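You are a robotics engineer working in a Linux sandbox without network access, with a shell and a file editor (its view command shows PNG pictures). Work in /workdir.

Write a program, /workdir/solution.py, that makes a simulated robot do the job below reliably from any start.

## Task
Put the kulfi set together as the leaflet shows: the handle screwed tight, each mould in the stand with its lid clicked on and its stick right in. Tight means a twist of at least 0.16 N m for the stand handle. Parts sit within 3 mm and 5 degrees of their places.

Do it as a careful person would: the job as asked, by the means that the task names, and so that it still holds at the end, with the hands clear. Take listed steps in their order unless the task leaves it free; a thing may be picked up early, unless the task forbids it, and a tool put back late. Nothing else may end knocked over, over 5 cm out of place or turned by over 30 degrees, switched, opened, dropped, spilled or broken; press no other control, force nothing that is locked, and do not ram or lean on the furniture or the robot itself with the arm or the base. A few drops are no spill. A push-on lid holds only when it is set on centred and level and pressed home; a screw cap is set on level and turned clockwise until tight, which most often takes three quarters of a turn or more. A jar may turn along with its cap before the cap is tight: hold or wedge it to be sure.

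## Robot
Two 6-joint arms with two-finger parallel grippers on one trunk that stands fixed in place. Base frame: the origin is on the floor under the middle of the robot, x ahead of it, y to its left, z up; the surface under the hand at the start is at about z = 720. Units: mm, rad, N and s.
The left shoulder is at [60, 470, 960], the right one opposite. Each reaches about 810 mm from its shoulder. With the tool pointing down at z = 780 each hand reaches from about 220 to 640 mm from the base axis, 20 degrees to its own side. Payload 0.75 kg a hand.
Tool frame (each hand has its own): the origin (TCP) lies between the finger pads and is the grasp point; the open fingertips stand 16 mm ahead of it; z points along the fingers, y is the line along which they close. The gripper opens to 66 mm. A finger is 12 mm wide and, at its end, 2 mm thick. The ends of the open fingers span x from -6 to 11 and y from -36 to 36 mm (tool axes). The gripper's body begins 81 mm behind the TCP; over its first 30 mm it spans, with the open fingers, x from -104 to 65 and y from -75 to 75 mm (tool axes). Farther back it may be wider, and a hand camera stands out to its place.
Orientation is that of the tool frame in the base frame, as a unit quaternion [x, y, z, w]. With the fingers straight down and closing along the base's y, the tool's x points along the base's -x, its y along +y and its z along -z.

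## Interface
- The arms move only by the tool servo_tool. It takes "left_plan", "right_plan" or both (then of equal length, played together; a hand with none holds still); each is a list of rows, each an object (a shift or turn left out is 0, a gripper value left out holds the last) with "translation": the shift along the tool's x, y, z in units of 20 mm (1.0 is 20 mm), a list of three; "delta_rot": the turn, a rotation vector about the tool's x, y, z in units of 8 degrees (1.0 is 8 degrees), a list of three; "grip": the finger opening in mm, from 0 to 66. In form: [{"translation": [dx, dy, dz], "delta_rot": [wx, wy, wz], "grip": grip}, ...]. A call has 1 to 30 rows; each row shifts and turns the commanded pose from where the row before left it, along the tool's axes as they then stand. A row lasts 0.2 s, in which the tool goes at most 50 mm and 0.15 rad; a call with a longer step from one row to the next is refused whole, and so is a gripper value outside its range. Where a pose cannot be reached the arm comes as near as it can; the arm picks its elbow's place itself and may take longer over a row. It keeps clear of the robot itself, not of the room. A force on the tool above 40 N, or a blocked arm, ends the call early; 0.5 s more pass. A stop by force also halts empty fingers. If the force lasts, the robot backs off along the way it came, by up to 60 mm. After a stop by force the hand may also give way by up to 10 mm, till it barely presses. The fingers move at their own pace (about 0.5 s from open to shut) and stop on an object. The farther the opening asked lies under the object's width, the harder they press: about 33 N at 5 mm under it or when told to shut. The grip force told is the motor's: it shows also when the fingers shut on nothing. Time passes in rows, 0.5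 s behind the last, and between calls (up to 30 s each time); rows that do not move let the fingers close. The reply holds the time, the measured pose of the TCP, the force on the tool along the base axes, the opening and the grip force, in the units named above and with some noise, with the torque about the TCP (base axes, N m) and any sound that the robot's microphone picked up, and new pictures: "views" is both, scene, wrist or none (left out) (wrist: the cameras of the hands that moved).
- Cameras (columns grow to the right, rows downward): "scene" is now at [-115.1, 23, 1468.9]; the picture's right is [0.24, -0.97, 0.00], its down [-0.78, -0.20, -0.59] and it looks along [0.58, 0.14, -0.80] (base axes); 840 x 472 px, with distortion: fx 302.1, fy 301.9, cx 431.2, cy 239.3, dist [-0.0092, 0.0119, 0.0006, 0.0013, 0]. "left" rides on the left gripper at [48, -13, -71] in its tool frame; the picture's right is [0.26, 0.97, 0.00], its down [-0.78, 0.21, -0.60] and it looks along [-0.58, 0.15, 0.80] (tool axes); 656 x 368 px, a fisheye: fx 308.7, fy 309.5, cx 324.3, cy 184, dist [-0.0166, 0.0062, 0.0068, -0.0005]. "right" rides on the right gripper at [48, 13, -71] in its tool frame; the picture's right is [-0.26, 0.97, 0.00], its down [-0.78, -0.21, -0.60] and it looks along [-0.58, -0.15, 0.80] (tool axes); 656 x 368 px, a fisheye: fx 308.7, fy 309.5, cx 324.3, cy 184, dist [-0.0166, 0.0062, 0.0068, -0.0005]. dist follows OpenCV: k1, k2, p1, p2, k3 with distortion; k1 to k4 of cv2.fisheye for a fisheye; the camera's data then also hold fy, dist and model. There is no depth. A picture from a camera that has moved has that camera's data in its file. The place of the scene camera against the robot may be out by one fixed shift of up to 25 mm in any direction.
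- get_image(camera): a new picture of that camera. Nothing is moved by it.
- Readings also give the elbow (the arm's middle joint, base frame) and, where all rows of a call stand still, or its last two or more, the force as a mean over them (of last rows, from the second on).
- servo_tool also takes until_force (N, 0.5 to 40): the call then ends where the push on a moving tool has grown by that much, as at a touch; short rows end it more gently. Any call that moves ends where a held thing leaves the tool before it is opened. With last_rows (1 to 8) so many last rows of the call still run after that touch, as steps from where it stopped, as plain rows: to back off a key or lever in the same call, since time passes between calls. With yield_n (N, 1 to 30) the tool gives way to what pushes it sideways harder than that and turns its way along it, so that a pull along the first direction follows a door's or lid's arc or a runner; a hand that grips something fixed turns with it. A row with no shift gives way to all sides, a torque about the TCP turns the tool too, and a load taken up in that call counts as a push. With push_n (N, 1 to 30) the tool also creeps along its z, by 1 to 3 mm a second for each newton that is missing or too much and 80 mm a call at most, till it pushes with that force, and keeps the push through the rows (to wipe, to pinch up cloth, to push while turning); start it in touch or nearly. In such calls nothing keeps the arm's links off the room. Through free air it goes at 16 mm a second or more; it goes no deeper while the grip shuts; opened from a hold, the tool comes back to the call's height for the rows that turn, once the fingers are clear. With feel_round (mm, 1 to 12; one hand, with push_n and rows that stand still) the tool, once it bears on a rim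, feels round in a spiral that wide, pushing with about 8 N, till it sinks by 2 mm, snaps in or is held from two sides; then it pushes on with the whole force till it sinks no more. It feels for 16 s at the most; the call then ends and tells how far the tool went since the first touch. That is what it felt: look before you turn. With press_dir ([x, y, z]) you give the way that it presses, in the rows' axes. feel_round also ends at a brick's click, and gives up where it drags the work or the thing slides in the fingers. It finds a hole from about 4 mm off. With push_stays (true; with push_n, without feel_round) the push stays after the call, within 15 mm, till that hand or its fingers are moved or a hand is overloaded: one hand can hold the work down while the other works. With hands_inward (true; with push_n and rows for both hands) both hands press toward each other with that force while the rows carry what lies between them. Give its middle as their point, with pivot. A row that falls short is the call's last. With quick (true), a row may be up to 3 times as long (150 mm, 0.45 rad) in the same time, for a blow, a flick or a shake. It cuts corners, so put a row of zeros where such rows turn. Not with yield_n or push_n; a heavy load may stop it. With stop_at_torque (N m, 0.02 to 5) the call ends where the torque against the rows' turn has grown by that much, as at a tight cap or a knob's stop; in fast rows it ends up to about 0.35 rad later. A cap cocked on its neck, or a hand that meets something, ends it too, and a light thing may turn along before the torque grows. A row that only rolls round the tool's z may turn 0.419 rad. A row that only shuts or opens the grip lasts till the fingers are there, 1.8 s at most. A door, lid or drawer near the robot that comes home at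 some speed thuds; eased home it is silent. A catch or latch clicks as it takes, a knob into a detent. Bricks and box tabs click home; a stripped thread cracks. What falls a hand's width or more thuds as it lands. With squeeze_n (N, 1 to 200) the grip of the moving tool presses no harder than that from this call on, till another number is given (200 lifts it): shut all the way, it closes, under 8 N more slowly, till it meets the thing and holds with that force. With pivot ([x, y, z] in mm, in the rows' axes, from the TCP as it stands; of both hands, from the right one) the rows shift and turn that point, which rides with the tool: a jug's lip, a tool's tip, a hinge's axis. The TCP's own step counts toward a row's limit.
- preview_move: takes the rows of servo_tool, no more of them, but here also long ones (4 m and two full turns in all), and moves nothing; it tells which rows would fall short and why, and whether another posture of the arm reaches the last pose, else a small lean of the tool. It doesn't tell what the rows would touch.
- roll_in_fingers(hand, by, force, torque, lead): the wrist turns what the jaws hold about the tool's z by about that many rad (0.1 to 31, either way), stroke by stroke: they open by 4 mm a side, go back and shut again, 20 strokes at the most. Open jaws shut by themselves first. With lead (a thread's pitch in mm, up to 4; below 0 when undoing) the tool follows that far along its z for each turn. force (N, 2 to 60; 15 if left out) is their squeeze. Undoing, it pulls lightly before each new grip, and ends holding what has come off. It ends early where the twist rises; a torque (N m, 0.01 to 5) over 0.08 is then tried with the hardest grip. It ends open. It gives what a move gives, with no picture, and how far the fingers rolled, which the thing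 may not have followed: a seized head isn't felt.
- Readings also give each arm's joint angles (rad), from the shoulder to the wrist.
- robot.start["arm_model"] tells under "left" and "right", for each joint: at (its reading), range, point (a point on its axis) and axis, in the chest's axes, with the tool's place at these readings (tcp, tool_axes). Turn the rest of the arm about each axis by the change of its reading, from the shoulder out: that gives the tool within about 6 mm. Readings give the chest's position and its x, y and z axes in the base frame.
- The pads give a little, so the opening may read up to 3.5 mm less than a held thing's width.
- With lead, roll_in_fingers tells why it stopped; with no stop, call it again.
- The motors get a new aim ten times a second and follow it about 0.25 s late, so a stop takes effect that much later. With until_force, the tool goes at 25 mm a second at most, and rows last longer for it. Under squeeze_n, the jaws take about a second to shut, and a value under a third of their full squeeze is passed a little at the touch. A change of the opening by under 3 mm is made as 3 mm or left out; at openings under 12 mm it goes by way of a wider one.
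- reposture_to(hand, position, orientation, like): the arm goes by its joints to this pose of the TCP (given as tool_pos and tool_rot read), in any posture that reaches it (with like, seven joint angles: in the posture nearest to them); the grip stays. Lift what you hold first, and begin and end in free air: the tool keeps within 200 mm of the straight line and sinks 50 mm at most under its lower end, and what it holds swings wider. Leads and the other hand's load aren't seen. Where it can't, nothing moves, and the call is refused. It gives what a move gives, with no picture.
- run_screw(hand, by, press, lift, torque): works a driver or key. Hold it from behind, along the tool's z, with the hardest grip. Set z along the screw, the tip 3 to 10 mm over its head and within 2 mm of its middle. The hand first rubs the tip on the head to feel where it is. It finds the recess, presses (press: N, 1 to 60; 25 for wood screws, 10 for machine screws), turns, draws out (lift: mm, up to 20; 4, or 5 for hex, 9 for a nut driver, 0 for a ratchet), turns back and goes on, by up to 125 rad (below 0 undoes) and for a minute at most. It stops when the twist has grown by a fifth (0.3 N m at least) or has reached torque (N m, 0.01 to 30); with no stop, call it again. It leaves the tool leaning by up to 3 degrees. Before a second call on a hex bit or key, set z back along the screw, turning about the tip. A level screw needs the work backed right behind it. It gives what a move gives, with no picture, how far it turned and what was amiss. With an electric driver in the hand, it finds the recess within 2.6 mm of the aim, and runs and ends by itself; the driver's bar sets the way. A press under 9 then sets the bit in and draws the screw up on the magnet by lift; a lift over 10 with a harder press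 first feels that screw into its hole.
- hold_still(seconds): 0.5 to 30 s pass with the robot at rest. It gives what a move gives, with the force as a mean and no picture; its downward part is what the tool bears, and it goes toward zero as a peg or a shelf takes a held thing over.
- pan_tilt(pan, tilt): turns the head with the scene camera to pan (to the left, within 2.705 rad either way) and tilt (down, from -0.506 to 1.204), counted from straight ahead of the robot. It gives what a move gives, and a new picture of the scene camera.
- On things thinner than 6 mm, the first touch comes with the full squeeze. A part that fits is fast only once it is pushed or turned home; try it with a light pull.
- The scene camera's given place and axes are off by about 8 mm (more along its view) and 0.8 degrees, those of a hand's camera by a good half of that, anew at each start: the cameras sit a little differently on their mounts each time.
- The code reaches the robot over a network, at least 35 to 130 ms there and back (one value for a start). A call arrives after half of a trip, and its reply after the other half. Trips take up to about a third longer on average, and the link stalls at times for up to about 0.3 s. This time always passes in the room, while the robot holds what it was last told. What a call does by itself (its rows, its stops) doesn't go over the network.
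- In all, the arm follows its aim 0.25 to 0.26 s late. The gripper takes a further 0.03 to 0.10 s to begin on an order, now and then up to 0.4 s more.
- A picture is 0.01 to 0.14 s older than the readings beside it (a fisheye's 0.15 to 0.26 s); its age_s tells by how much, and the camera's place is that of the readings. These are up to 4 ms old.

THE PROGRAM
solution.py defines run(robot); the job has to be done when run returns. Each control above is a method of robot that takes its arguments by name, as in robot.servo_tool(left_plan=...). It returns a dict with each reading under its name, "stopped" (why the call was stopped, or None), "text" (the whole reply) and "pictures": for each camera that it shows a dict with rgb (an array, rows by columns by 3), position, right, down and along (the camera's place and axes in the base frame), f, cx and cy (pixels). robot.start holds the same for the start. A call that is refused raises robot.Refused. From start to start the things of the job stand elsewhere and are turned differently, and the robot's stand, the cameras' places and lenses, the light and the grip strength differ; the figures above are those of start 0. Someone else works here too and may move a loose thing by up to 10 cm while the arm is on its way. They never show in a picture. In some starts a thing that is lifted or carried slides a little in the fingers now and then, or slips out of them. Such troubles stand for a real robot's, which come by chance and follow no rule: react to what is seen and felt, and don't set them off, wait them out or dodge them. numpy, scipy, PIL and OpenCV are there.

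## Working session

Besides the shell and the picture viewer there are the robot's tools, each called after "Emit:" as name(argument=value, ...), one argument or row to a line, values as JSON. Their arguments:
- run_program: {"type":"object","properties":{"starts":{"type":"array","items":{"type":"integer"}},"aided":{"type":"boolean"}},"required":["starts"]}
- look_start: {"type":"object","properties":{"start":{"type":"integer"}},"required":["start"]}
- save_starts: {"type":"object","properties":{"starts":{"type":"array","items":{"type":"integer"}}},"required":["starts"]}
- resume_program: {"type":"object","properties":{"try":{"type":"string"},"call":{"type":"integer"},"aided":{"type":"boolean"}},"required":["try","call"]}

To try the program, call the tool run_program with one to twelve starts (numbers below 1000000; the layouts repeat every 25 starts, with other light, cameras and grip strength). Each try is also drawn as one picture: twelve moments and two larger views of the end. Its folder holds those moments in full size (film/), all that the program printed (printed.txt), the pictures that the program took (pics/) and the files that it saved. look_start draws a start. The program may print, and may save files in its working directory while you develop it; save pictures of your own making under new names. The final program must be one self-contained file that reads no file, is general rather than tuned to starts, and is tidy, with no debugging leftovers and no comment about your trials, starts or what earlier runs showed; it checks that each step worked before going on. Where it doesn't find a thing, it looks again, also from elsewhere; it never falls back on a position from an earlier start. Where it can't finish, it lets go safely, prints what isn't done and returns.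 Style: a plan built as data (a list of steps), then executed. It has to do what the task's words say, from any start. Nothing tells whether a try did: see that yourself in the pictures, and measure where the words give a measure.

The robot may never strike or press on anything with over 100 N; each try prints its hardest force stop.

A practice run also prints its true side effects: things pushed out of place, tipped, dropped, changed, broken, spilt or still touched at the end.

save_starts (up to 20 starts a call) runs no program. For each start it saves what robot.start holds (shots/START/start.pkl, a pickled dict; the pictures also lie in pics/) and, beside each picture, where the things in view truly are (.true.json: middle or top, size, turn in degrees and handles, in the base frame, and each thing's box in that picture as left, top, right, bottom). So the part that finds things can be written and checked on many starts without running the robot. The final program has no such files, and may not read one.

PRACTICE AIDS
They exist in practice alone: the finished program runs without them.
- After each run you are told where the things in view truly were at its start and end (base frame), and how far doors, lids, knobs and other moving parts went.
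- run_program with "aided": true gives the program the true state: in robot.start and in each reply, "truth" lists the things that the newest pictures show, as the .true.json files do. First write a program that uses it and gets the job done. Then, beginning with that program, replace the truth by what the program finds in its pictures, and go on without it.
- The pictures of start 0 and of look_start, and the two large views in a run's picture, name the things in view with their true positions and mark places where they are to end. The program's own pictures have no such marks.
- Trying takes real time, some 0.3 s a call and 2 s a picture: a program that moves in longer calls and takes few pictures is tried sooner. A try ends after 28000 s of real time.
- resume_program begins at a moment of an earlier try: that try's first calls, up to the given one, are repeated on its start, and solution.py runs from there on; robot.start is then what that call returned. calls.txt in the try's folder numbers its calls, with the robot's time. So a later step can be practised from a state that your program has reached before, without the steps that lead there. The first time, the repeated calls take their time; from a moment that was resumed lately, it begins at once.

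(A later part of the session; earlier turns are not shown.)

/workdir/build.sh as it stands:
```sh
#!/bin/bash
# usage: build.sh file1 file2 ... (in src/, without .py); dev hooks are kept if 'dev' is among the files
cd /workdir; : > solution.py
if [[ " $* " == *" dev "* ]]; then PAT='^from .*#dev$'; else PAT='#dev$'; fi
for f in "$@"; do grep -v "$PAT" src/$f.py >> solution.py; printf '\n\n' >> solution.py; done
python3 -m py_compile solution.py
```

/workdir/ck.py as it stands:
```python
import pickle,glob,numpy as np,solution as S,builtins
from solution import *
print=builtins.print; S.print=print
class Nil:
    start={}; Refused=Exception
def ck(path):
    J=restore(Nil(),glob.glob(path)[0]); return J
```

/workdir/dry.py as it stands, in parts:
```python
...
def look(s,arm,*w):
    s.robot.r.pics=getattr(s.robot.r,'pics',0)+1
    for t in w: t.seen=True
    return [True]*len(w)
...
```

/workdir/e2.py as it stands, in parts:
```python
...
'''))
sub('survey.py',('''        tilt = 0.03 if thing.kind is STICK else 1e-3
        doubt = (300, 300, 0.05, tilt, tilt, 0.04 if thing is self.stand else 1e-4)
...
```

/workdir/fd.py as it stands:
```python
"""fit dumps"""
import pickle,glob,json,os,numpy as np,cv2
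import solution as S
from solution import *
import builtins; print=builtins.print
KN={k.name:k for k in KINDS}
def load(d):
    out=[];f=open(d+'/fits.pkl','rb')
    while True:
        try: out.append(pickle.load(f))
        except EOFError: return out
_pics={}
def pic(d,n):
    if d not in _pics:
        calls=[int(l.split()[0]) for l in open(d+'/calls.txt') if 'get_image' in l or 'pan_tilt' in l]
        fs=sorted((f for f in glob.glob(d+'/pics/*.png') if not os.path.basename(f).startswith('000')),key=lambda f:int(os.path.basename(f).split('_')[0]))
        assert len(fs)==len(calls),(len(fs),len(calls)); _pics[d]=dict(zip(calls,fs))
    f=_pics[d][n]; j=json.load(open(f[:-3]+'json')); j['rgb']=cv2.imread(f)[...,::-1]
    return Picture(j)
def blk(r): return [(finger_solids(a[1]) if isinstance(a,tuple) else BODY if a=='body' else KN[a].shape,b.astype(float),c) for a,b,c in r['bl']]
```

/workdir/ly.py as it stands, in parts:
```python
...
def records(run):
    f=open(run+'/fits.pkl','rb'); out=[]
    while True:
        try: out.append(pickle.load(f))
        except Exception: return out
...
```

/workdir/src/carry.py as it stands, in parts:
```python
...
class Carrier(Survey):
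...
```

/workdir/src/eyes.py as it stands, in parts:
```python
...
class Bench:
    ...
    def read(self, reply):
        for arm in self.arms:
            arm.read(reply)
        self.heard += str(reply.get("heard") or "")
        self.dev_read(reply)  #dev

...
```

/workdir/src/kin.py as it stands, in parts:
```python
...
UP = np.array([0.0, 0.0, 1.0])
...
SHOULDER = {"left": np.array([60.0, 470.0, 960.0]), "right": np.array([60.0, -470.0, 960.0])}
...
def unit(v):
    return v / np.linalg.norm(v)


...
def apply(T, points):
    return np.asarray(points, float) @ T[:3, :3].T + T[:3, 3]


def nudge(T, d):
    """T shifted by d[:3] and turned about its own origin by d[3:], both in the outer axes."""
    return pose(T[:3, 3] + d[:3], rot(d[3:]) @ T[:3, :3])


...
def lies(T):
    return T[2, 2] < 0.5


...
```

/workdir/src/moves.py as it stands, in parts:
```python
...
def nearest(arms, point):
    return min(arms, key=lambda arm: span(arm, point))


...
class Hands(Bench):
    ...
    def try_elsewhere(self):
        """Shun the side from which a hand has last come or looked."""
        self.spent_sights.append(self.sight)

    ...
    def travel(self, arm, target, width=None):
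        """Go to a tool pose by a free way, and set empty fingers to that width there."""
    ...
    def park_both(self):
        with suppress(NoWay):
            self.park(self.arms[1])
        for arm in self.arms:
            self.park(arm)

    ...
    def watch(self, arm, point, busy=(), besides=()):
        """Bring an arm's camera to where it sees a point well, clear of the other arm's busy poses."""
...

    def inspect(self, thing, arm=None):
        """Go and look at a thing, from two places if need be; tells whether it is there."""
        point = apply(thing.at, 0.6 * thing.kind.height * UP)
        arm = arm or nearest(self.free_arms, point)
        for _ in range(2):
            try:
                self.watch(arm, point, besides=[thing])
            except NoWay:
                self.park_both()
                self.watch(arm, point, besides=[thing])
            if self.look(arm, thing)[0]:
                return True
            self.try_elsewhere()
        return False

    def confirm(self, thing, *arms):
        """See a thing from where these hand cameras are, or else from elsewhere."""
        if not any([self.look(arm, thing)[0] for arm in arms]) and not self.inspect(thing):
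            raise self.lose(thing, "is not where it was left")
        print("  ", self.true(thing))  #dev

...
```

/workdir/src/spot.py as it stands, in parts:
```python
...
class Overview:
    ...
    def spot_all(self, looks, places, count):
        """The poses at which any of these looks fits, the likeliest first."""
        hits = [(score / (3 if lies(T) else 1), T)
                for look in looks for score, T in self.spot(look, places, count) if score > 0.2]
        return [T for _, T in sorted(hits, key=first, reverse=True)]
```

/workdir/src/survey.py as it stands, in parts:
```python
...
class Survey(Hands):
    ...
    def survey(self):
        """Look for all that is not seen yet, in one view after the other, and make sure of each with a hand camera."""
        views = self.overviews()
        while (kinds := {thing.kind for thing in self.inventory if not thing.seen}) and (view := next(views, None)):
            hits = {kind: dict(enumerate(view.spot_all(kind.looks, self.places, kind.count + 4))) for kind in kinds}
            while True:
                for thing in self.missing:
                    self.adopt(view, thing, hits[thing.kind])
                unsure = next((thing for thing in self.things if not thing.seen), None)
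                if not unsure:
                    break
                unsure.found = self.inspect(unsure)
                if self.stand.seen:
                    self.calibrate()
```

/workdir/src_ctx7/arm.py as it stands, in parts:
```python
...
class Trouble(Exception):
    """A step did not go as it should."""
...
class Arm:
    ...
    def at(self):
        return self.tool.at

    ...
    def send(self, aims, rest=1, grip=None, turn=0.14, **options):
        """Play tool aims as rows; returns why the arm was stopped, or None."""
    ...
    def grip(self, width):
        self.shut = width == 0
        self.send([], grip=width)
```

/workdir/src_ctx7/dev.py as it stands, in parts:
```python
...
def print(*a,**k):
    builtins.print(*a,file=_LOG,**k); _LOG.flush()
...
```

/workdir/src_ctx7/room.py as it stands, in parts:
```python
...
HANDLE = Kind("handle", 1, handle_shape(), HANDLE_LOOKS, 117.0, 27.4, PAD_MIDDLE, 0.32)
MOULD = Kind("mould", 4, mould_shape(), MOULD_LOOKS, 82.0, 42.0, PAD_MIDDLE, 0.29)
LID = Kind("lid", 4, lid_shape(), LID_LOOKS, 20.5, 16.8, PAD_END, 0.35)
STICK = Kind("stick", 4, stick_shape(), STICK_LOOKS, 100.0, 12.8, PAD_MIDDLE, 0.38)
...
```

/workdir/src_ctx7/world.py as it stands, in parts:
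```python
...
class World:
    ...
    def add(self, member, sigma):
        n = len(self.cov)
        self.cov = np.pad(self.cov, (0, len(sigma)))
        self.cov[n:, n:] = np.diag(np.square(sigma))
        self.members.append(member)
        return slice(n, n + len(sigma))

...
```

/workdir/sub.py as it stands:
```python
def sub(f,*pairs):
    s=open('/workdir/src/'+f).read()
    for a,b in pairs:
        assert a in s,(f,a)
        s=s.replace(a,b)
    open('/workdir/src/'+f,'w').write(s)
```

```bash
cd /workdir && cat > e3.py <<'EOF'
from sub import sub
sub('spot.py',("(3 if lies(T) else 1)","(2 if lies(T) else 1)"))
s=open('src/moves.py').read()
a,b=s.index("    def inspect(self"),s.index("    def confirm(self")
s=s[:a]+'''    def inspect(self, thing, arm=None, places=2):
        """Go and look at a thing, from that many places if need be; tells whether it is there."""
        point = apply(thing.at, 0.6 * thing.kind.height * UP)
        arm = arm or nearest(self.free_arms, point)
        try:
            self.watch(arm, point, besides=[thing])
        except NoWay:
            self.park_both()
            self.watch(arm, point, besides=[thing])
        seen = bool(self.look(arm, thing)[0])
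        if not seen and places > 1:
            self.try_elsewhere()
            seen = self.inspect(thing, arm, places - 1)
            self.spent_sights.pop()
        return seen

'''+s[b:]
open('src/moves.py','w').write(s)
sub('survey.py',('''                unsure.found = self.inspect(unsure)
''','''                with suppress(NoWay):
                    self.inspect(unsure)
                unsure.found = unsure.seen
'''))
EOF
python3 e3.py; cat > src/exp14.py <<'EOF'
_take=Carrier.take; _N=Counter()
def take(J,way):
    _take(J,way); kind=way.thing.kind; _N[kind]+=1; arm=way.arm
    rng=np.random.default_rng(int(way.thing.at[0,3]*100))
    if _N[kind]=={HANDLE:1,MOULD:2,STICK:3,LID:9}[kind]:
        out=unit((arm.at[:3,3]-SHOULDER[arm.hand])*(1,1,0)); a=rng.uniform(0,6.3)
        with suppress(NoWay): J.travel(arm,nudge(arm.at,np.r_[10*UP-out*(130 if kind is STICK else 20),0.25*np.array([np.cos(a),np.sin(a),0])]))
        arm.grip(66); arm.send([],rest=5); arm.grip(0)
        raise Trouble('DROPPED')
Carrier.take=take
EOF
./mk.sh dev && python3 dry.py 3 | cut -c1-600; ./mk.sh dev exp14
```

```text
== 3 cpu 29 robot 810 pics 183
STAND [488. -33.] [-110.    0.    0.] 10.0 [] | handle L 60 3.3 all 5.7 | STAND [378.97 -31.63] [ 0.   50.    0.26] 10.0 [] | handle L 60 3.3 all 6.2 | mould L 24 0.0 all 0.5 | mould L 24 0.0 all 0.7 | mould L 24 0.0 all 1.1 | mould L 12 0.0 all inf | STAND [380.    19.47] [ 0.    0.   -2.36] 10.0 [] | mould L 24 0.0 all 0.7 | lid R 0 0.0 all 0.0 | lid R 12 0.0 all 0.5 | lid R 24 0.0 all 1.9 | STAND [380.75  19.31] [-12.94 -48.3   -2.36] 10.0 [] | lid R 0 0.0 all 0.1 | lid R 0 0.0 all 0.1 | stick R 12 0.1 all 0.1 | stick R 24 0.1 all 0.2 | stick R 24 0.2 all 1.5 | STAND [367.28 -27.97] [0.   0
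```

Emit:
run_program(
  starts=[66,68,69,56,61,62],
  aided=true,
)

```text
start 66: the program ran to its end; ended at 125 s after 57 calls; force stops 0; side effects: none; picture: runs/030_start66/film.png
truly, at the start (base frame, mm): kulfi stand middle [357.0, -123.0, 754.0], turned -29.0 degrees; kulfi mould middle [312.0, 159.0, 765.0], turned -157.0 degrees; kulfi stick middle [540.0, -320.0, 785.0], turned -136.0 degrees; kulfi mould middle [390.0, 250.0, 765.0], turned 95.0 degrees; kulfi stick middle [504.0, -354.0, 785.0], turned -136.0 degrees; kulfi mould middle [420.0, 119.0, 765.0], turned 68.0 degrees; kulfi stick middle [468.0, -389.0, 785.0], turned -136.0 degrees; kulfi mould middle [477.0, 238.0, 765.0], turned -104.0 degrees; kulfi stick middle [431.0, -422.0, 785.0], turned -136.0 degrees; mould lid middle [276.0, -271.0, 731.0], turned -89.0 degrees; mould lid middle [252.0, -362.0, 731.0], turned -77.0 degrees; mould lid middle [352.0, -286.0, 731.0], turned -85.0 degrees; mould lid middle [328.0, -367.0, 731.0], turned -107.0 degrees; stand handle middle [576.0, 33.0, 785.0], turned -75.0 degrees; stick block middle [487.0, -371.0, 740.0], turned -136.0 degrees
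truly, at the end (base frame, mm): kulfi stand middle [357.0, -123.0, 754.0], turned -29.0 degrees; kulfi mould middle [312.0, 159.0, 765.0], turned -157.0 degrees; kulfi stick middle [540.0, -320.0, 785.0], turned -136.0 degrees; kulfi mould middle [390.0, 250.0, 765.0], turned 95.0 degrees; kulfi stick middle [504.0, -354.0, 785.0], turned -136.0 degrees; kulfi mould middle [420.0, 119.0, 765.0], turned 68.0 degrees; kulfi stick middle [468.0, -389.0, 785.0], turned -136.0 degrees; kulfi mould middle [477.0, 238.0, 765.0], turned -104.0 degrees; kulfi stick middle [431.0, -422.0, 785.0], turned -136.0 degrees; mould lid middle [276.0, -271.0, 731.0], turned -89.0 degrees; mould lid middle [252.0, -362.0, 731.0], turned -77.0 degrees; mould lid middle [352.0, -286.0, 731.0], turned -85.0 degrees; mould lid middle [328.0, -367.0, 731.0], turned -107.0 degrees; stand handle middle [587.0, 91.0, 733.0], turned -32.0 degrees; stick block middle [487.0, -371.0, 740.0], turned -136.0 degrees
TROUBLE 46 t 94.9 set the handle on the stand: DROPPED
TROUBLE 54 t 115.9 set the handle on the stand: no hand can get at a handle
TROUBLE 54 t 115.9 set the handle on the stand: no hand can get at a handle
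TROUBLE 54 t 115.9 set the handle on the stand: no hand can get at a handle
TROUBLE 54 t 115.9 set the handle on the stand: no hand can get at a handle
TROUBLE 54 t 115.9 set the handle on the stand: no hand can get at a handle
TROUBLE 54 t 115.9 set the handle on the stand: no hand can get at a handle

start 68: the program ran to its end; ended at 335 s after 114 calls; force stops 0; side effects: none; picture: runs/030_start68/film.png
truly, at the start (base frame, mm): kulfi stand middle [573.0, 94.0, 754.0], turned -159.0 degrees; kulfi mould middle [421.0, 83.0, 765.0], turned 56.0 degrees; kulfi stick middle [636.0, -50.0, 785.0], turned -81.0 degrees; kulfi mould middle [423.0, 399.0, 765.0], turned 29.0 degrees; kulfi stick middle [644.0, -99.0, 785.0], turned -81.0 degrees; kulfi mould middle [364.0, 189.0, 765.0], turned -59.0 degrees; kulfi stick middle [652.0, -149.0, 785.0], turned -81.0 degrees; kulfi mould middle [421.0, 271.0, 765.0], turned 160.0 degrees; kulfi stick middle [657.0, -197.0, 785.0], turned -81.0 degrees; mould lid middle [400.0, -115.0, 731.0], turned -63.0 degrees; mould lid middle [426.0, -196.0, 731.0], turned -94.0 degrees; mould lid middle [402.0, 4.0, 731.0], turned -74.0 degrees; mould lid middle [516.0, -118.0, 731.0], turned -46.0 degrees; stand handle middle [613.0, 291.0, 785.0], turned -106.0 degrees; stick block middle [647.0, -123.0, 740.0], turned -81.0 degrees
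truly, at the end (base frame, mm): kulfi stand middle [515.0, 192.0, 754.0], turned -159.0 degrees; kulfi mould middle [421.0, 83.0, 765.0], turned 56.0 degrees; kulfi stick middle [636.0, -50.0, 785.0], turned -81.0 degrees; kulfi mould middle [423.0, 399.0, 765.0], turned 29.0 degrees; kulfi stick middle [644.0, -99.0, 785.0], turned -81.0 degrees; kulfi mould middle [364.0, 189.0, 765.0], turned -59.0 degrees; kulfi stick middle [652.0, -149.0, 785.0], turned -81.0 degrees; kulfi mould middle [421.0, 271.0, 765.0], turned 160.0 degrees; kulfi stick middle [657.0, -197.0, 785.0], turned -81.0 degrees; mould lid middle [400.0, -115.0, 731.0], turned -63.0 degrees; mould lid middle [426.0, -196.0, 731.0], turned -94.0 degrees; mould lid middle [402.0, 4.0, 731.0], turned -74.0 degrees; mould lid middle [516.0, -118.0, 731.0], turned -46.0 degrees; stand handle middle [576.0, 250.0, 738.0], turned -39.0 degrees
TROUBLE 54 t 96.4 set the handle on the stand: DROPPED
TROUBLE 90 t 247.6 set the handle on the stand: the handle is not where it was
TROUBLE 111 t 316.8 set the handle on the stand: no hand can get at a handle
TROUBLE 111 t 316.8 set the handle on the stand: no hand can get at a handle
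TROUBLE 111 t 316.8 set the handle on the stand: no hand can get at a handle
TROUBLE 111 t 316.8 set the handle on the stand: no hand can get at a handle
TROUBLE 111 t 316.8 set the handle on the stand: no hand can get at a handle

start 69: the program ran to its end; ended at 182 s after 57 calls; force stops 0; side effects: none; picture: runs/030_start69/film.png
truly, at the start (base frame, mm): kulfi stand middle [589.0, 35.0, 754.0], turned 130.0 degrees; kulfi mould middle [418.0, 38.0, 765.0], turned -121.0 degrees; kulfi stick middle [570.0, -135.0, 785.0], turned -96.0 degrees; kulfi mould middle [404.0, 305.0, 765.0], turned 108.0 degrees; kulfi stick middle [565.0, -184.0, 785.0], turned -96.0 degrees; kulfi mould middle [562.0, 210.0, 765.0], turned -150.0 degrees; kulfi stick middle [559.0, -234.0, 785.0], turned -96.0 degrees; kulfi mould middle [430.0, 214.0, 765.0], turned 17.0 degrees; kulfi stick middle [552.0, -282.0, 785.0], turned -96.0 degrees; mould lid middle [385.0, -63.0, 731.0], turned -65.0 degrees; mould lid middle [370.0, -147.0, 731.0], turned -87.0 degrees; mould lid middle [466.0, -132.0, 731.0], turned -74.0 degrees; mould lid middle [426.0, -235.0, 731.0], turned -121.0 degrees; stand handle middle [497.0, 240.0, 785.0], turned -91.0 degrees; stick block middle [562.0, -208.0, 740.0], turned -96.0 degrees
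truly, at the end (base frame, mm): kulfi stand middle [589.0, 35.0, 754.0], turned 130.0 degrees; kulfi mould middle [418.0, 38.0, 765.0], turned -121.0 degrees; kulfi stick middle [570.0, -135.0, 785.0], turned -96.0 degrees; kulfi mould middle [404.0, 305.0, 765.0], turned 108.0 degrees; kulfi stick middle [565.0, -184.0, 785.0], turned -96.0 degrees; kulfi mould middle [562.0, 210.0, 765.0], turned -150.0 degrees; kulfi stick middle [559.0, -234.0, 785.0], turned -96.0 degrees; kulfi mould middle [430.0, 214.0, 765.0], turned 17.0 degrees; kulfi stick middle [552.0, -282.0, 785.0], turned -96.0 degrees; mould lid middle [385.0, -63.0, 731.0], turned -65.0 degrees; mould lid middle [370.0, -147.0, 731.0], turned -87.0 degrees; mould lid middle [466.0, -132.0, 731.0], turned -74.0 degrees; mould lid middle [426.0, -235.0, 731.0], turned -121.0 degrees; stand handle middle [574.0, 241.0, 733.0], turned -89.0 degrees
TROUBLE 53 t 159.4 set the handle on the stand: no hand can get at a handle
TROUBLE 53 t 159.4 set the handle on the stand: no hand can get at a handle
TROUBLE 53 t 159.4 set the handle on the stand: no hand can get at a handle
TROUBLE 53 t 159.4 set the handle on the stand: no hand can get at a handle
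TROUBLE 53 t 159.4 set the handle on the stand: no hand can get at a handle
TROUBLE 53 t 159.4 set the handle on the stand: no hand can get at a handle
TROUBLE 53 t 159.4 set the handle on the stand: no hand can get at a handle

start 56: the program ran to its end; ended at 992 s after 450 calls; force stops 0; side effects: ku mould2 on the floor; ku mould3 on the floor; picture: runs/030_start56/film.png
truly, at the start (base frame, mm): kulfi stand middle [509.0, 46.0, 754.0], turned 3.0 degrees; kulfi mould middle [371.0, 112.0, 765.0], turned 13.0 degrees; kulfi stick middle [490.0, -128.0, 785.0], turned -73.0 degrees; kulfi mould middle [392.0, 383.0, 765.0], turned -168.0 degrees; kulfi stick middle [505.0, -176.0, 785.0], turned -73.0 degrees; kulfi mould middle [447.0, 263.0, 765.0], turned -162.0 degrees; kulfi stick middle [519.0, -224.0, 785.0], turned -73.0 degrees; kulfi mould middle [500.0, 369.0, 765.0], turned 129.0 degrees; kulfi stick middle [531.0, -271.0, 785.0], turned -73.0 degrees; mould lid middle [312.0, 28.0, 731.0], turned -94.0 degrees; mould lid middle [244.0, -125.0, 731.0], turned -123.0 degrees; mould lid middle [365.0, -72.0, 731.0], turned -100.0 degrees; mould lid middle [368.0, -154.0, 731.0], turned -81.0 degrees; stand handle middle [522.0, 286.0, 785.0], turned -128.0 degrees; leaflet middle [743.0, 126.0, 853.0], turned -104.0 degrees; stick block middle [511.0, -199.0, 740.0], turned -73.0 degrees
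truly, at the end (base frame, mm): kulfi stand middle [457.0, 175.0, 754.0], turned -163.0 degrees; kulfi mould middle [509.0, 147.0, 773.0], turned 159.0 degrees; kulfi stick middle [490.0, -128.0, 785.0], turned -73.0 degrees; kulfi mould middle [485.0, 228.0, 773.0], turned 71.0 degrees; kulfi stick middle [505.0, -176.0, 785.0], turned -73.0 degrees; kulfi stick middle [519.0, -224.0, 785.0], turned -73.0 degrees; kulfi stick middle [531.0, -271.0, 785.0], turned -73.0 degrees; mould lid middle [312.0, 28.0, 731.0], turned -94.0 degrees; mould lid middle [244.0, -125.0, 731.0], turned -123.0 degrees; mould lid middle [365.0, -72.0, 731.0], turned -100.0 degrees; mould lid middle [368.0, -154.0, 731.0], turned -81.0 degrees; stand handle middle [457.0, 175.0, 839.0], turned -14.0 degrees
TROUBLE 56 t 105.6 set the handle on the stand: DROPPED
TROUBLE 81 t 155.9 set the handle on the stand: the right camera finds no place to look from
TROUBLE 96 t 189.9 set the handle on the stand: the handle does not go in
TROUBLE 205 t 391.9 put mould 2 in the stand: the mould is not where it was
TROUBLE 279 t 606.5 find all the parts: a mould cannot be found
TROUBLE 336 t 719.5 put mould 2 in the stand: DROPPED
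TROUBLE 446 t 977.2 put mould 3 in the stand: no hand can get at a mould

start 61: the program ran to its end; ended at 120 s after 58 calls; force stops 0; side effects: none; picture: runs/030_start61/film.png
truly, at the start (base frame, mm): kulfi stand middle [427.0, 50.0, 754.0], turned -16.0 degrees; kulfi mould middle [297.0, 171.0, 765.0], turned -174.0 degrees; kulfi stick middle [690.0, -51.0, 785.0], turned -93.0 degrees; kulfi mould middle [409.0, 226.0, 765.0], turned -62.0 degrees; kulfi stick middle [687.0, -101.0, 785.0], turned -93.0 degrees; kulfi mould middle [593.0, 120.0, 765.0], turned 179.0 degrees; kulfi stick middle [684.0, -151.0, 785.0], turned -93.0 degrees; kulfi mould middle [496.0, 313.0, 765.0], turned -121.0 degrees; kulfi stick middle [679.0, -200.0, 785.0], turned -93.0 degrees; mould lid middle [356.0, -162.0, 731.0], turned -83.0 degrees; mould lid middle [417.0, -255.0, 731.0], turned -81.0 degrees; mould lid middle [427.0, -121.0, 731.0], turned -103.0 degrees; mould lid middle [511.0, -250.0, 731.0], turned -115.0 degrees; stand handle middle [551.0, 196.0, 785.0], turned -117.0 degrees; stick block middle [685.0, -125.0, 740.0], turned -93.0 degrees
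truly, at the end (base frame, mm): kulfi stand middle [427.0, 50.0, 754.0], turned -16.0 degrees; kulfi mould middle [297.0, 171.0, 765.0], turned -174.0 degrees; kulfi stick middle [690.0, -51.0, 785.0], turned -93.0 degrees; kulfi mould middle [409.0, 226.0, 765.0], turned -62.0 degrees; kulfi stick middle [687.0, -101.0, 785.0], turned -93.0 degrees; kulfi mould middle [593.0, 120.0, 765.0], turned 179.0 degrees; kulfi stick middle [684.0, -151.0, 785.0], turned -93.0 degrees; kulfi mould middle [496.0, 313.0, 765.0], turned -121.0 degrees; kulfi stick middle [679.0, -200.0, 785.0], turned -93.0 degrees; mould lid middle [356.0, -162.0, 731.0], turned -83.0 degrees; mould lid middle [417.0, -255.0, 731.0], turned -81.0 degrees; mould lid middle [427.0, -121.0, 731.0], turned -103.0 degrees; mould lid middle [511.0, -250.0, 731.0], turned -115.0 degrees; stand handle middle [588.0, 187.0, 733.0], turned -81.0 degrees
TROUBLE 40 t 76.9 set the handle on the stand: DROPPED
TROUBLE 55 t 111.9 set the handle on the stand: no hand can get at a handle
TROUBLE 55 t 111.9 set the handle on the stand: no hand can get at a handle
TROUBLE 55 t 111.9 set the handle on the stand: no hand can get at a handle
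TROUBLE 55 t 111.9 set the handle on the stand: no hand can get at a handle
TROUBLE 55 t 111.9 set the handle on the stand: no hand can get at a handle
TROUBLE 55 t 111.9 set the handle on the stand: no hand can get at a handle

start 62: the program ran to its end; ended at 130 s after 66 calls; force stops 0; side effects: none; picture: runs/030_start62/film.png
truly, at the start (base frame, mm): kulfi stand middle [481.0, 12.0, 754.0], turned -42.0 degrees; kulfi mould middle [309.0, 133.0, 765.0], turned -151.0 degrees; kulfi stick middle [692.0, -137.0, 785.0], turned -90.0 degrees; kulfi mould middle [358.0, 239.0, 765.0], turned -163.0 degrees; kulfi stick middle [693.0, -187.0, 785.0], turned -90.0 degrees; kulfi mould middle [576.0, 225.0, 765.0], turned -107.0 degrees; kulfi stick middle [693.0, -237.0, 785.0], turned -90.0 degrees; kulfi mould middle [499.0, 340.0, 765.0], turned 44.0 degrees; kulfi stick middle [691.0, -286.0, 785.0], turned -90.0 degrees; mould lid middle [317.0, -31.0, 731.0], turned -87.0 degrees; mould lid middle [381.0, -201.0, 731.0], turned -106.0 degrees; mould lid middle [551.0, -143.0, 731.0], turned -75.0 degrees; mould lid middle [481.0, -225.0, 731.0], turned -68.0 degrees; stand handle middle [483.0, 263.0, 785.0], turned -111.0 degrees
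truly, at the end (base frame, mm): kulfi stand middle [426.0, 108.0, 754.0], turned -11.0 degrees; kulfi mould middle [309.0, 133.0, 765.0], turned -151.0 degrees; kulfi stick middle [692.0, -137.0, 785.0], turned -90.0 degrees; kulfi mould middle [358.0, 239.0, 765.0], turned -163.0 degrees; kulfi stick middle [693.0, -187.0, 785.0], turned -90.0 degrees; kulfi mould middle [576.0, 225.0, 765.0], turned -107.0 degrees; kulfi stick middle [693.0, -237.0, 785.0], turned -90.0 degrees; kulfi mould middle [499.0, 340.0, 765.0], turned 44.0 degrees; kulfi stick middle [691.0, -286.0, 785.0], turned -90.0 degrees; mould lid middle [317.0, -31.0, 731.0], turned -87.0 degrees; mould lid middle [381.0, -201.0, 731.0], turned -106.0 degrees; mould lid middle [551.0, -143.0, 731.0], turned -75.0 degrees; mould lid middle [481.0, -225.0, 731.0], turned -68.0 degrees; stand handle middle [458.0, 215.0, 738.0], turned -179.0 degrees
TROUBLE 54 t 98.6 set the handle on the stand: DROPPED
TROUBLE 63 t 121.2 set the handle on the stand: no hand can get at a handle
TROUBLE 63 t 121.2 set the handle on the stand: no hand can get at a handle
TROUBLE 63 t 121.2 set the handle on the stand: no hand can get at a handle
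TROUBLE 63 t 121.2 set the handle on the stand: no hand can get at a handle
TROUBLE 63 t 121.2 set the handle on the stand: no hand can get at a handle
TROUBLE 63 t 121.2 set the handle on the stand: no hand can get at a handle
```

```bash
cd /workdir && grep -v "miss\|CHECKPOINT\|lower\|rolled\|  foot" runs/030_start56/log.txt | awk '/FITTED mould/{f=1} f' | cut -c1-170 | grep -v "spot\|^  look 2[1-7]\|^  look 3[4-9]\|^  look 4" | head -50
```

```text
FITTED mould 1 [ 0.42 -0.46  0.13] [ 0. -0.] t 387.6
CHOOSE mould left lean 24 pick 0.0 all 1.0
  look 205 left stand n150 s0.76-0.05 x2; mould!! n116 s0.04-0.06 x1; mould!! n116 s0.03-0.10 x0; mould!! n116 s0.03-0.12 x0 | 
TROUBLE 205 t 391.9 put mould 2 in the stand: the mould is not where it was
TROUBLE 279 t 606.5 find all the parts: a mould cannot be found
  look 285 left mould!! n123 s0.07-0.10 x0; mould!! n123 s0.07-0.10 x0; mould!! n124 s0.08-0.11 x3 | 
  look 287 left mould!! n124 s0.08-0.10 x2; mould!! n124 s0.08-0.10 x2; mould!! n123 s0.11-0.11 x5 | 
  look 289 left mould!! n124 s0.07-0.10 x0; mould!! n124 s0.07-0.10 x1; mould!! n124 s0.09-0.11 x3 | 
  look 291 left mould!! n124 s0.08-0.10 x10; mould!! n124 s0.04-0.10 x1; mould!! n123 s0.10-0.11 x7 | 
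  look 292 left mould!! n124 s0.05-0.10 x1; mould!! n124 s0.06-0.10 x2; mould!! n124 s0.08-0.11 x6 | 
  look 294 left mould!! n124 s0.11-0.10 x4; mould!! n123 s0.10-0.10 x4; mould!! n124 s0.10-0.11 x1 | 
  look 296 left mould!! n124 s0.09-0.10 x5; mould!! n124 s0.09-0.10 x7; mould!! n124 s0.09-0.11 x2 | 
  look 298 left mould!! n124 s0.14-0.09 x7; mould!! n124 s0.15-0.09 x6; mould!! n124 s0.15-0.10 x4 | 
  look 300 right stand n315 s0.59-0.04 x1; mould!! n59 s0.36-0.16 x9; mould!! n59 s0.38-0.16 x5; mould!! n59 s0.37-0.19 x1 | 
  look 302 right mould!! n62 s0.37-0.16 x11; mould!! n62 s0.37-0.16 x7; mould!! n62 s0.40-0.18 x9 | 
  look 304 right stand n288 s0.57-0.04 x0; mould!! n124 s0.23-0.11 x11; mould!! n124 s0.23-0.11 x6; mould!! n124 s0.24-0.13 x2 | 
  look 306 right mould!! n124 s0.21-0.11 x12; mould!! n124 s0.21-0.11 x8; mould!! n124 s0.22-0.13 x6 | 
  look 308 right stand n242 s0.53-0.04 x1; mould!! n79 s0.21-0.13 x12; mould!! n74 s0.17-0.14 x3; mould!! n124 s0.22-0.13 x8 | 
  look 310 right mould!! n54 s0.22-0.15 x3; mould!! n54 s0.21-0.16 x4; mould!! n54 s0.30-0.19 x12 | 
  look 312 left mould!! n45 s0.06-0.19 x4; mould!! n47 s0.08-0.19 x3; mould!! n42 s0.06-0.22 x2 | mould!!,n56,s0.79-0.12,x6
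  look 314 left mould!! n44 s0.04-0.19 x3; mould!! n44 s0.04-0.20 x3; mould!! n38 s0.04-0.23 x9 | mould!!,n60,s0.82-0.09,x4
CHOOSE mould left lean 24 pick 0.0 all 1.2
  look 323 left stand n466 s0.71-0.03 x6; mould n115 s0.86-0.05 x2 | 
  look 325 left stand n362 s0.72-0.02 x2; mould n119 s0.79-0.05 x1 | 
  look 327 left stand n201 s0.72-0.03 x2; mould n123 s0.75-0.06 x2 | 
  look 332 left stand n181 s0.75-0.04 x2; mould n111 s0.74-0.11 x2 | 
TROUBLE 336 t 719.5 put mould 2 in the stand: DROPPED
the mould has slipped out of the fingers
  EXTRA 337 {'heard': 'thud, thud, thud'}
CHOOSE mould left lean 24 pick 0.0 all 1.4
STAND [485.76 150.67] [-17.68  17.68  -2.88] 10.0 []
lifted t 908.6 tcp [486.4  151.37 902.67] F [-11.3   6.6  -8. ] M [-0.16  0.04 -0.01] w 26.3 lag [ 5. 13. -9.  2.  3. -2.]
carried t 917.1 tcp [466.75 168.   902.09] F [ 14.5 -11.9  -8.4] M [0.   0.21 0.06] w 26.3 lag [  6. -16.   9.  -1.  -3.   6.]
down t 920.5 tcp [464.19 170.95 895.  ] F [ 5.9 -1.5  5.8] M [0.23 0.51 0.01] w 26.3 lag [ -7.   3.   5.  -3. -15.  -3.]
   ('TRUE', [457.0, 175.0, 754.0], -163.0, 0, [720.0, 788.0], 'est', [461.9, 171.8, 754.3], 0.0)
CHOOSE mould left lean 24 pick 0.0 all 1.4
   ('TRUE', [485.0, 228.0, 773.0], 71.0, 0, [728.0, 818.0], 'est', [493.4, 224.8, 772.3], 0.4)
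FITTED mould 2 [-0.13  0.38 -0.33] [-0.    0.01] t 977.2
TROUBLE 446 t 977.2 put mould 3 in the stand: no hand can get at a mould
TROUBLE 446 t 977.2 put mould 3 in the stand: no hand can get at a mould
TROUBLE 446 t 977.2 put mould 3 in the stand: no hand can get at a mould
TROUBLE 446 t 977.2 put mould 3 in the stand: no hand can get at a mould
TROUBLE 446 t 977.2 put mould 3 in the stand: no hand can get at a mould
TROUBLE 446 t 977.2 put mould 3 in the stand: no hand can get at a mould
TROUBLE 446 t 977.2 put mould 3 in the stand: no hand can get at a mould
TROUBLE 446 t 977.2 put mould 3 in the stand: no hand can get at a mould
TROUBLE 446 t 977.2 put mould 3 in the stand: no hand can get at a mould
TROUBLE 446 t 977.2 put mould 3 in the stand: no hand can get at a mould
Not done: put mould 3 in the stand; put mould 4 in the stand; click lid 1 on; click lid 2 on; click lid 3 on; click lid 4 on; put stick 1 in; put stick 2 in; put stick 3 
```

View /workdir/runs/030_start56/film.png

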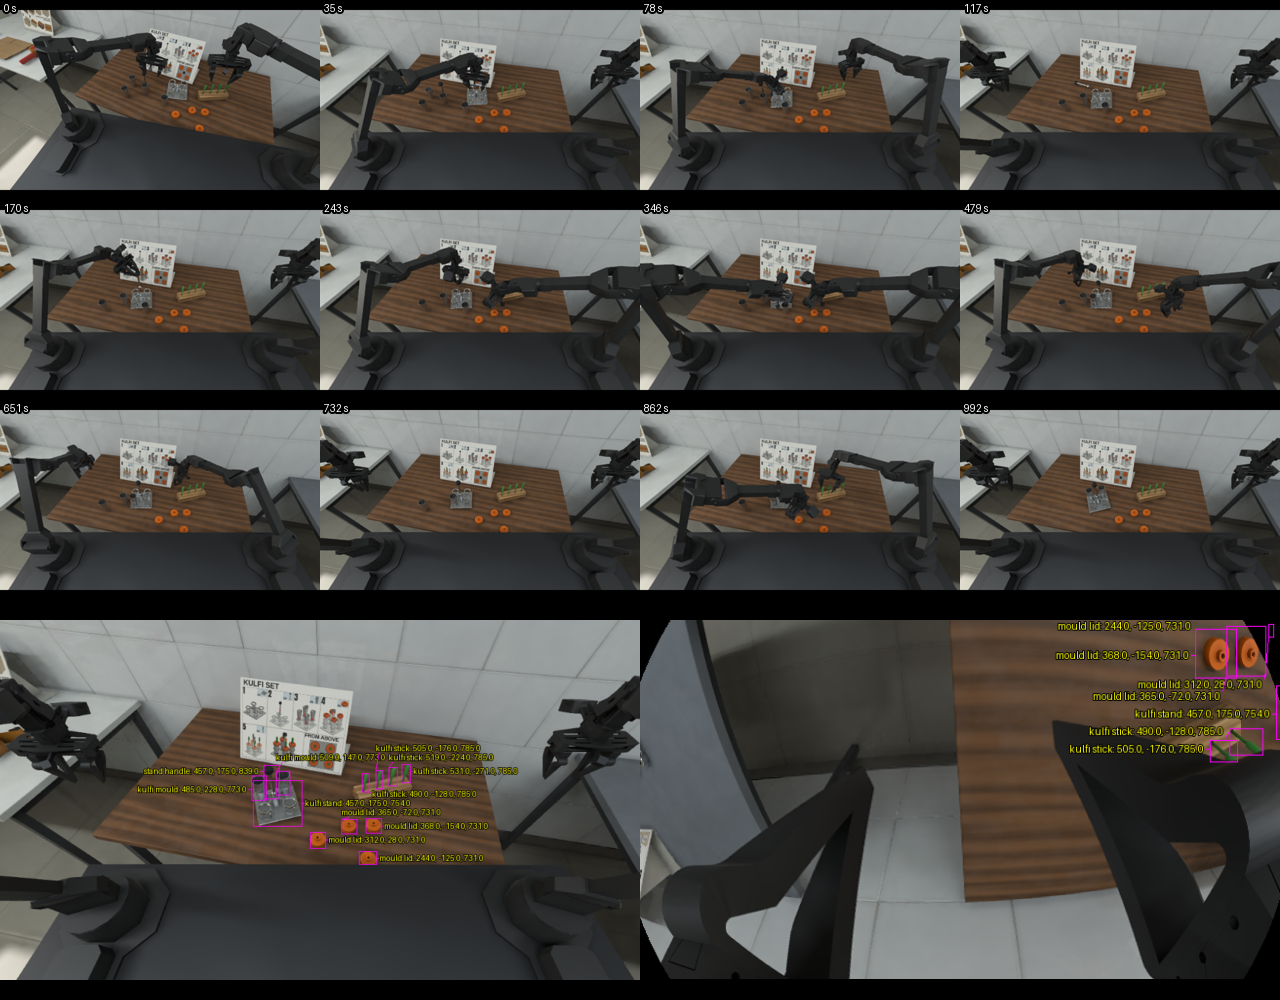

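```bash
cd /workdir && grep -n "EXTRA" runs/030_start56/log.txt | cut -c1-150; cat > t44.py <<'EOF'
from ly import *
import sys
seen=set()
for r in records(sys.argv[1]):
    for t in r.get('truth') or []:
        k=(t['name'],tuple(np.round(np.array(t['centre'])/8)))
        if sys.argv[2] in t['name'] and k not in seen: seen.add(k); print(r['n'],t['centre'],t['tilt'],end=' | ')
EOF
python3 t44.py runs/030_start56 mould; echo; awk '/DROPPED/{f=1} /FITTED handle/{exit} f' runs/030_start56/log.txt | grep -v CHECKP | cut -c1-190; grep "spot\|look" runs/030_start56/log.txt | awk '/look 205/{f=1} /look 323/{exit} f' | grep -B1 " mould n" | cut -c1-200
```

```text
49:  EXTRA 55 {'heard': 'thud, thud'}
114:  EXTRA 153 {'stopped in row 13 (left hand)': 'the torque grew by the amount asked; the commanded pose is now the measured one'}
120:  EXTRA 163 {'stopped in row 18 (left hand)': 'the torque grew by the amount asked; the commanded pose is now the measured one'}
346:  EXTRA 337 {'heard': 'thud, thud, thud'}
6 [371.0, 112.0, 765.0] 0 | 6 [392.0, 383.0, 765.0] 0 | 6 [447.0, 263.0, 765.0] 0 | 6 [500.0, 369.0, 765.0] 0 | 6 [312.0, 28.0, 731.0] 0 | 6 [244.0, -125.0, 731.0] 0 | 6 [365.0, -72.0, 731.0] 0 | 6 [368.0, -154.0, 731.0] 0 | 62 [22.0, 347.0, 17.0] 84 | 181 [371.0, 113.0, 790.0] 0 | 183 [434.0, 195.0, 842.0] 0 | 187 [434.0, 194.0, 824.0] 0 | 202 [434.0, 194.0, 773.0] 0 | 332 [447.0, 263.0, 790.0] 0 | 342 [60.0, 539.0, 17.0] 84 | 413 [509.0, 147.0, 773.0] 0 | 424 [393.0, 383.0, 790.0] 1 | 426 [483.0, 229.0, 841.0] 0 | 432 [484.0, 228.0, 823.0] 0 | 445 [485.0, 228.0, 773.0] 0 | 
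TROUBLE 56 t 105.6 set the handle on the stand: DROPPED
the handle has slipped out of the fingers
  spot handle 0 ('TRUE', [625.0, 322.0, 733.0], -21.0, 90, [716.0, 751.0], 'est', [633.6, 316.6, 733.1], 89.6)
  look 65 left stand n752 s0.67-0.03 x5 | 
CHOOSE handle left lean 66 pick 6.2 all 9.4
CHOOSE handle left lean 66 pick 6.2 all 9.4
  look 68 left handle n57 s0.52-0.11 x10 | mould!!,n25,s0.05-0.11,x2
  look 70 left handle n55 s0.50-0.10 x5 | 
  look 72 left handle n54 s0.52-0.11 x5 | 
    miss [-0.4 -1.9 -4. ]
    miss [-0.6 -1.9 -3.7]
    miss [-1.  -2.1 -4.2]
  look 78 left handle!! n42 s0.43-0.16 x5; handle!! n42 s0.44-0.20 x1; handle!! n42 s0.44-0.20 x0 | 
  look 81 left handle n44 s0.70-0.16 x1 | mould!!,n108,s0.07-0.05,x7
TROUBLE 81 t 155.9 set the handle on the stand: the right camera finds no place to look from
  look 85 left handle n42 s0.63-0.13 x1 | 
  look 87 right stand n686 s0.62-0.03 x15; handle n108 s0.62-0.07 x20 | 
  look 90 left handle n45 s0.68-0.12 x2 | 
  look 91 right stand n662 s0.62-0.00 x3; handle n108 s0.62-0.05 x3 | 
    miss [ 1.5 -0.7 -0.9]
    miss [ 1.3 -0.6  2.7]
    miss [-0.7 -0.2  0.7]
    lower -1.5 [ 1.12 -0.6   0.25] [11.9 -2.1 -0.2]
    lower -4 [ 1.   -2.32  0.51] [10.1 -0.9  5.1]
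TROUBLE 96 t 189.9 set the handle on the stand: the handle does not go in
  look 98 left handle n43 s0.65-0.12 x6 | 
  look 100 right stand n726 s0.58-0.03 x3; handle n103 s0.58-0.07 x8 | 
  look 103 left handle n43 s0.52-0.12 x3 | 
  look 104 right stand n687 s0.57-0.00 x2; handle n107 s0.55-0.06 x3 | 
    miss [-1.3 -0.2 -4.2]
    miss [ 0.4 -0.6  0.8]
    lower -1.5 [ 0.96  0.13 -0.73] [-7.7  2.5  1.4]
    lower -4 [-0.41 -0.63 -4.81] [-10.6   2.3   2.1]
    lower -9.499999999999998 [-0.38 -0.6  -8.78] [-3.8 -0.4  2.7]
  look 111 left handle n56 s0.65-0.13 x3 | 
  look 112 right stand n660 s0.58-0.02 x2; handle n119 s0.74-0.05 x7 | 
   ('TRUE', [478.0, 154.0, 844.0], 152.0, 0, [779.0, 908.0], 'est', [485.2, 151.1, 844.2], 0.1)
```

```bash
cd /workdir && ls && wc -l src/*.py && cat mk.sh && df -h . | tail -1
```

```text
__pycache__
build.sh
cal0.pkl
ck.py
clean.sh
crop.py
dry.py
dv.py
e1.py
e2.py
e3.py
fd.py
fits.pkl
geo.py
log.txt
ly.py
mk.sh
mont.py
parts_param.py
pics
runs
shots
solution.py
src
src_ctx3
src_ctx5
src_ctx7
start0
sub.py
t10.py
t11.py
t12.py
t13.py
t14.py
t15.py
t16.py
t17.py
t18.py
t19.py
t2.py
t20.py
t21.py
t22.py
t23.py
t24.py
t25.py
t26.py
t27.py
t28.py
t29.py
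t3.py
t30.py
t31.py
t32.py
t33.py
t34.py
t35.py
t36.py
t37.py
t38.py
t39.py
t4.py
t40.py
t41.py
t42.py
t43.py
t44.py
t5.py
t6.py
t7.py
t8.py
t9.py
t_cal.py
t_fing.py
t_stand.py
v
views6.pkl
   192 src/arm.py
   130 src/arm_old.py
    71 src/cam.py
   155 src/carry.py
    63 src/dev.py
    38 src/exp0.py
    29 src/exp1.py
    12 src/exp10.py
    19 src/exp11.py
     9 src/exp12.py
    16 src/exp13.py
    10 src/exp14.py
    48 src/exp2.py
    96 src/exp3.py
    43 src/exp4.py
    32 src/exp5.py
    22 src/exp6.py
    25 src/exp7.py
    14 src/exp8.py
    13 src/exp9.py
   112 src/eyes.py
   236 src/fit.py
   355 src/job.py
   421 src/job_old.py
   150 src/kin.py
   216 src/moves.py
    60 src/parts.py
   161 src/room.py
    78 src/shapes.py
   131 src/spot.py
   101 src/survey.py
   141 src/world.py
  3199 total
#!/bin/bash
# mk.sh [dev [expN]]
cd /workdir; ./build.sh kin cam fit shapes parts world spot arm room eyes moves survey carry job "$@"
/dev/vda        252G  9.3G   72G  12% /
```

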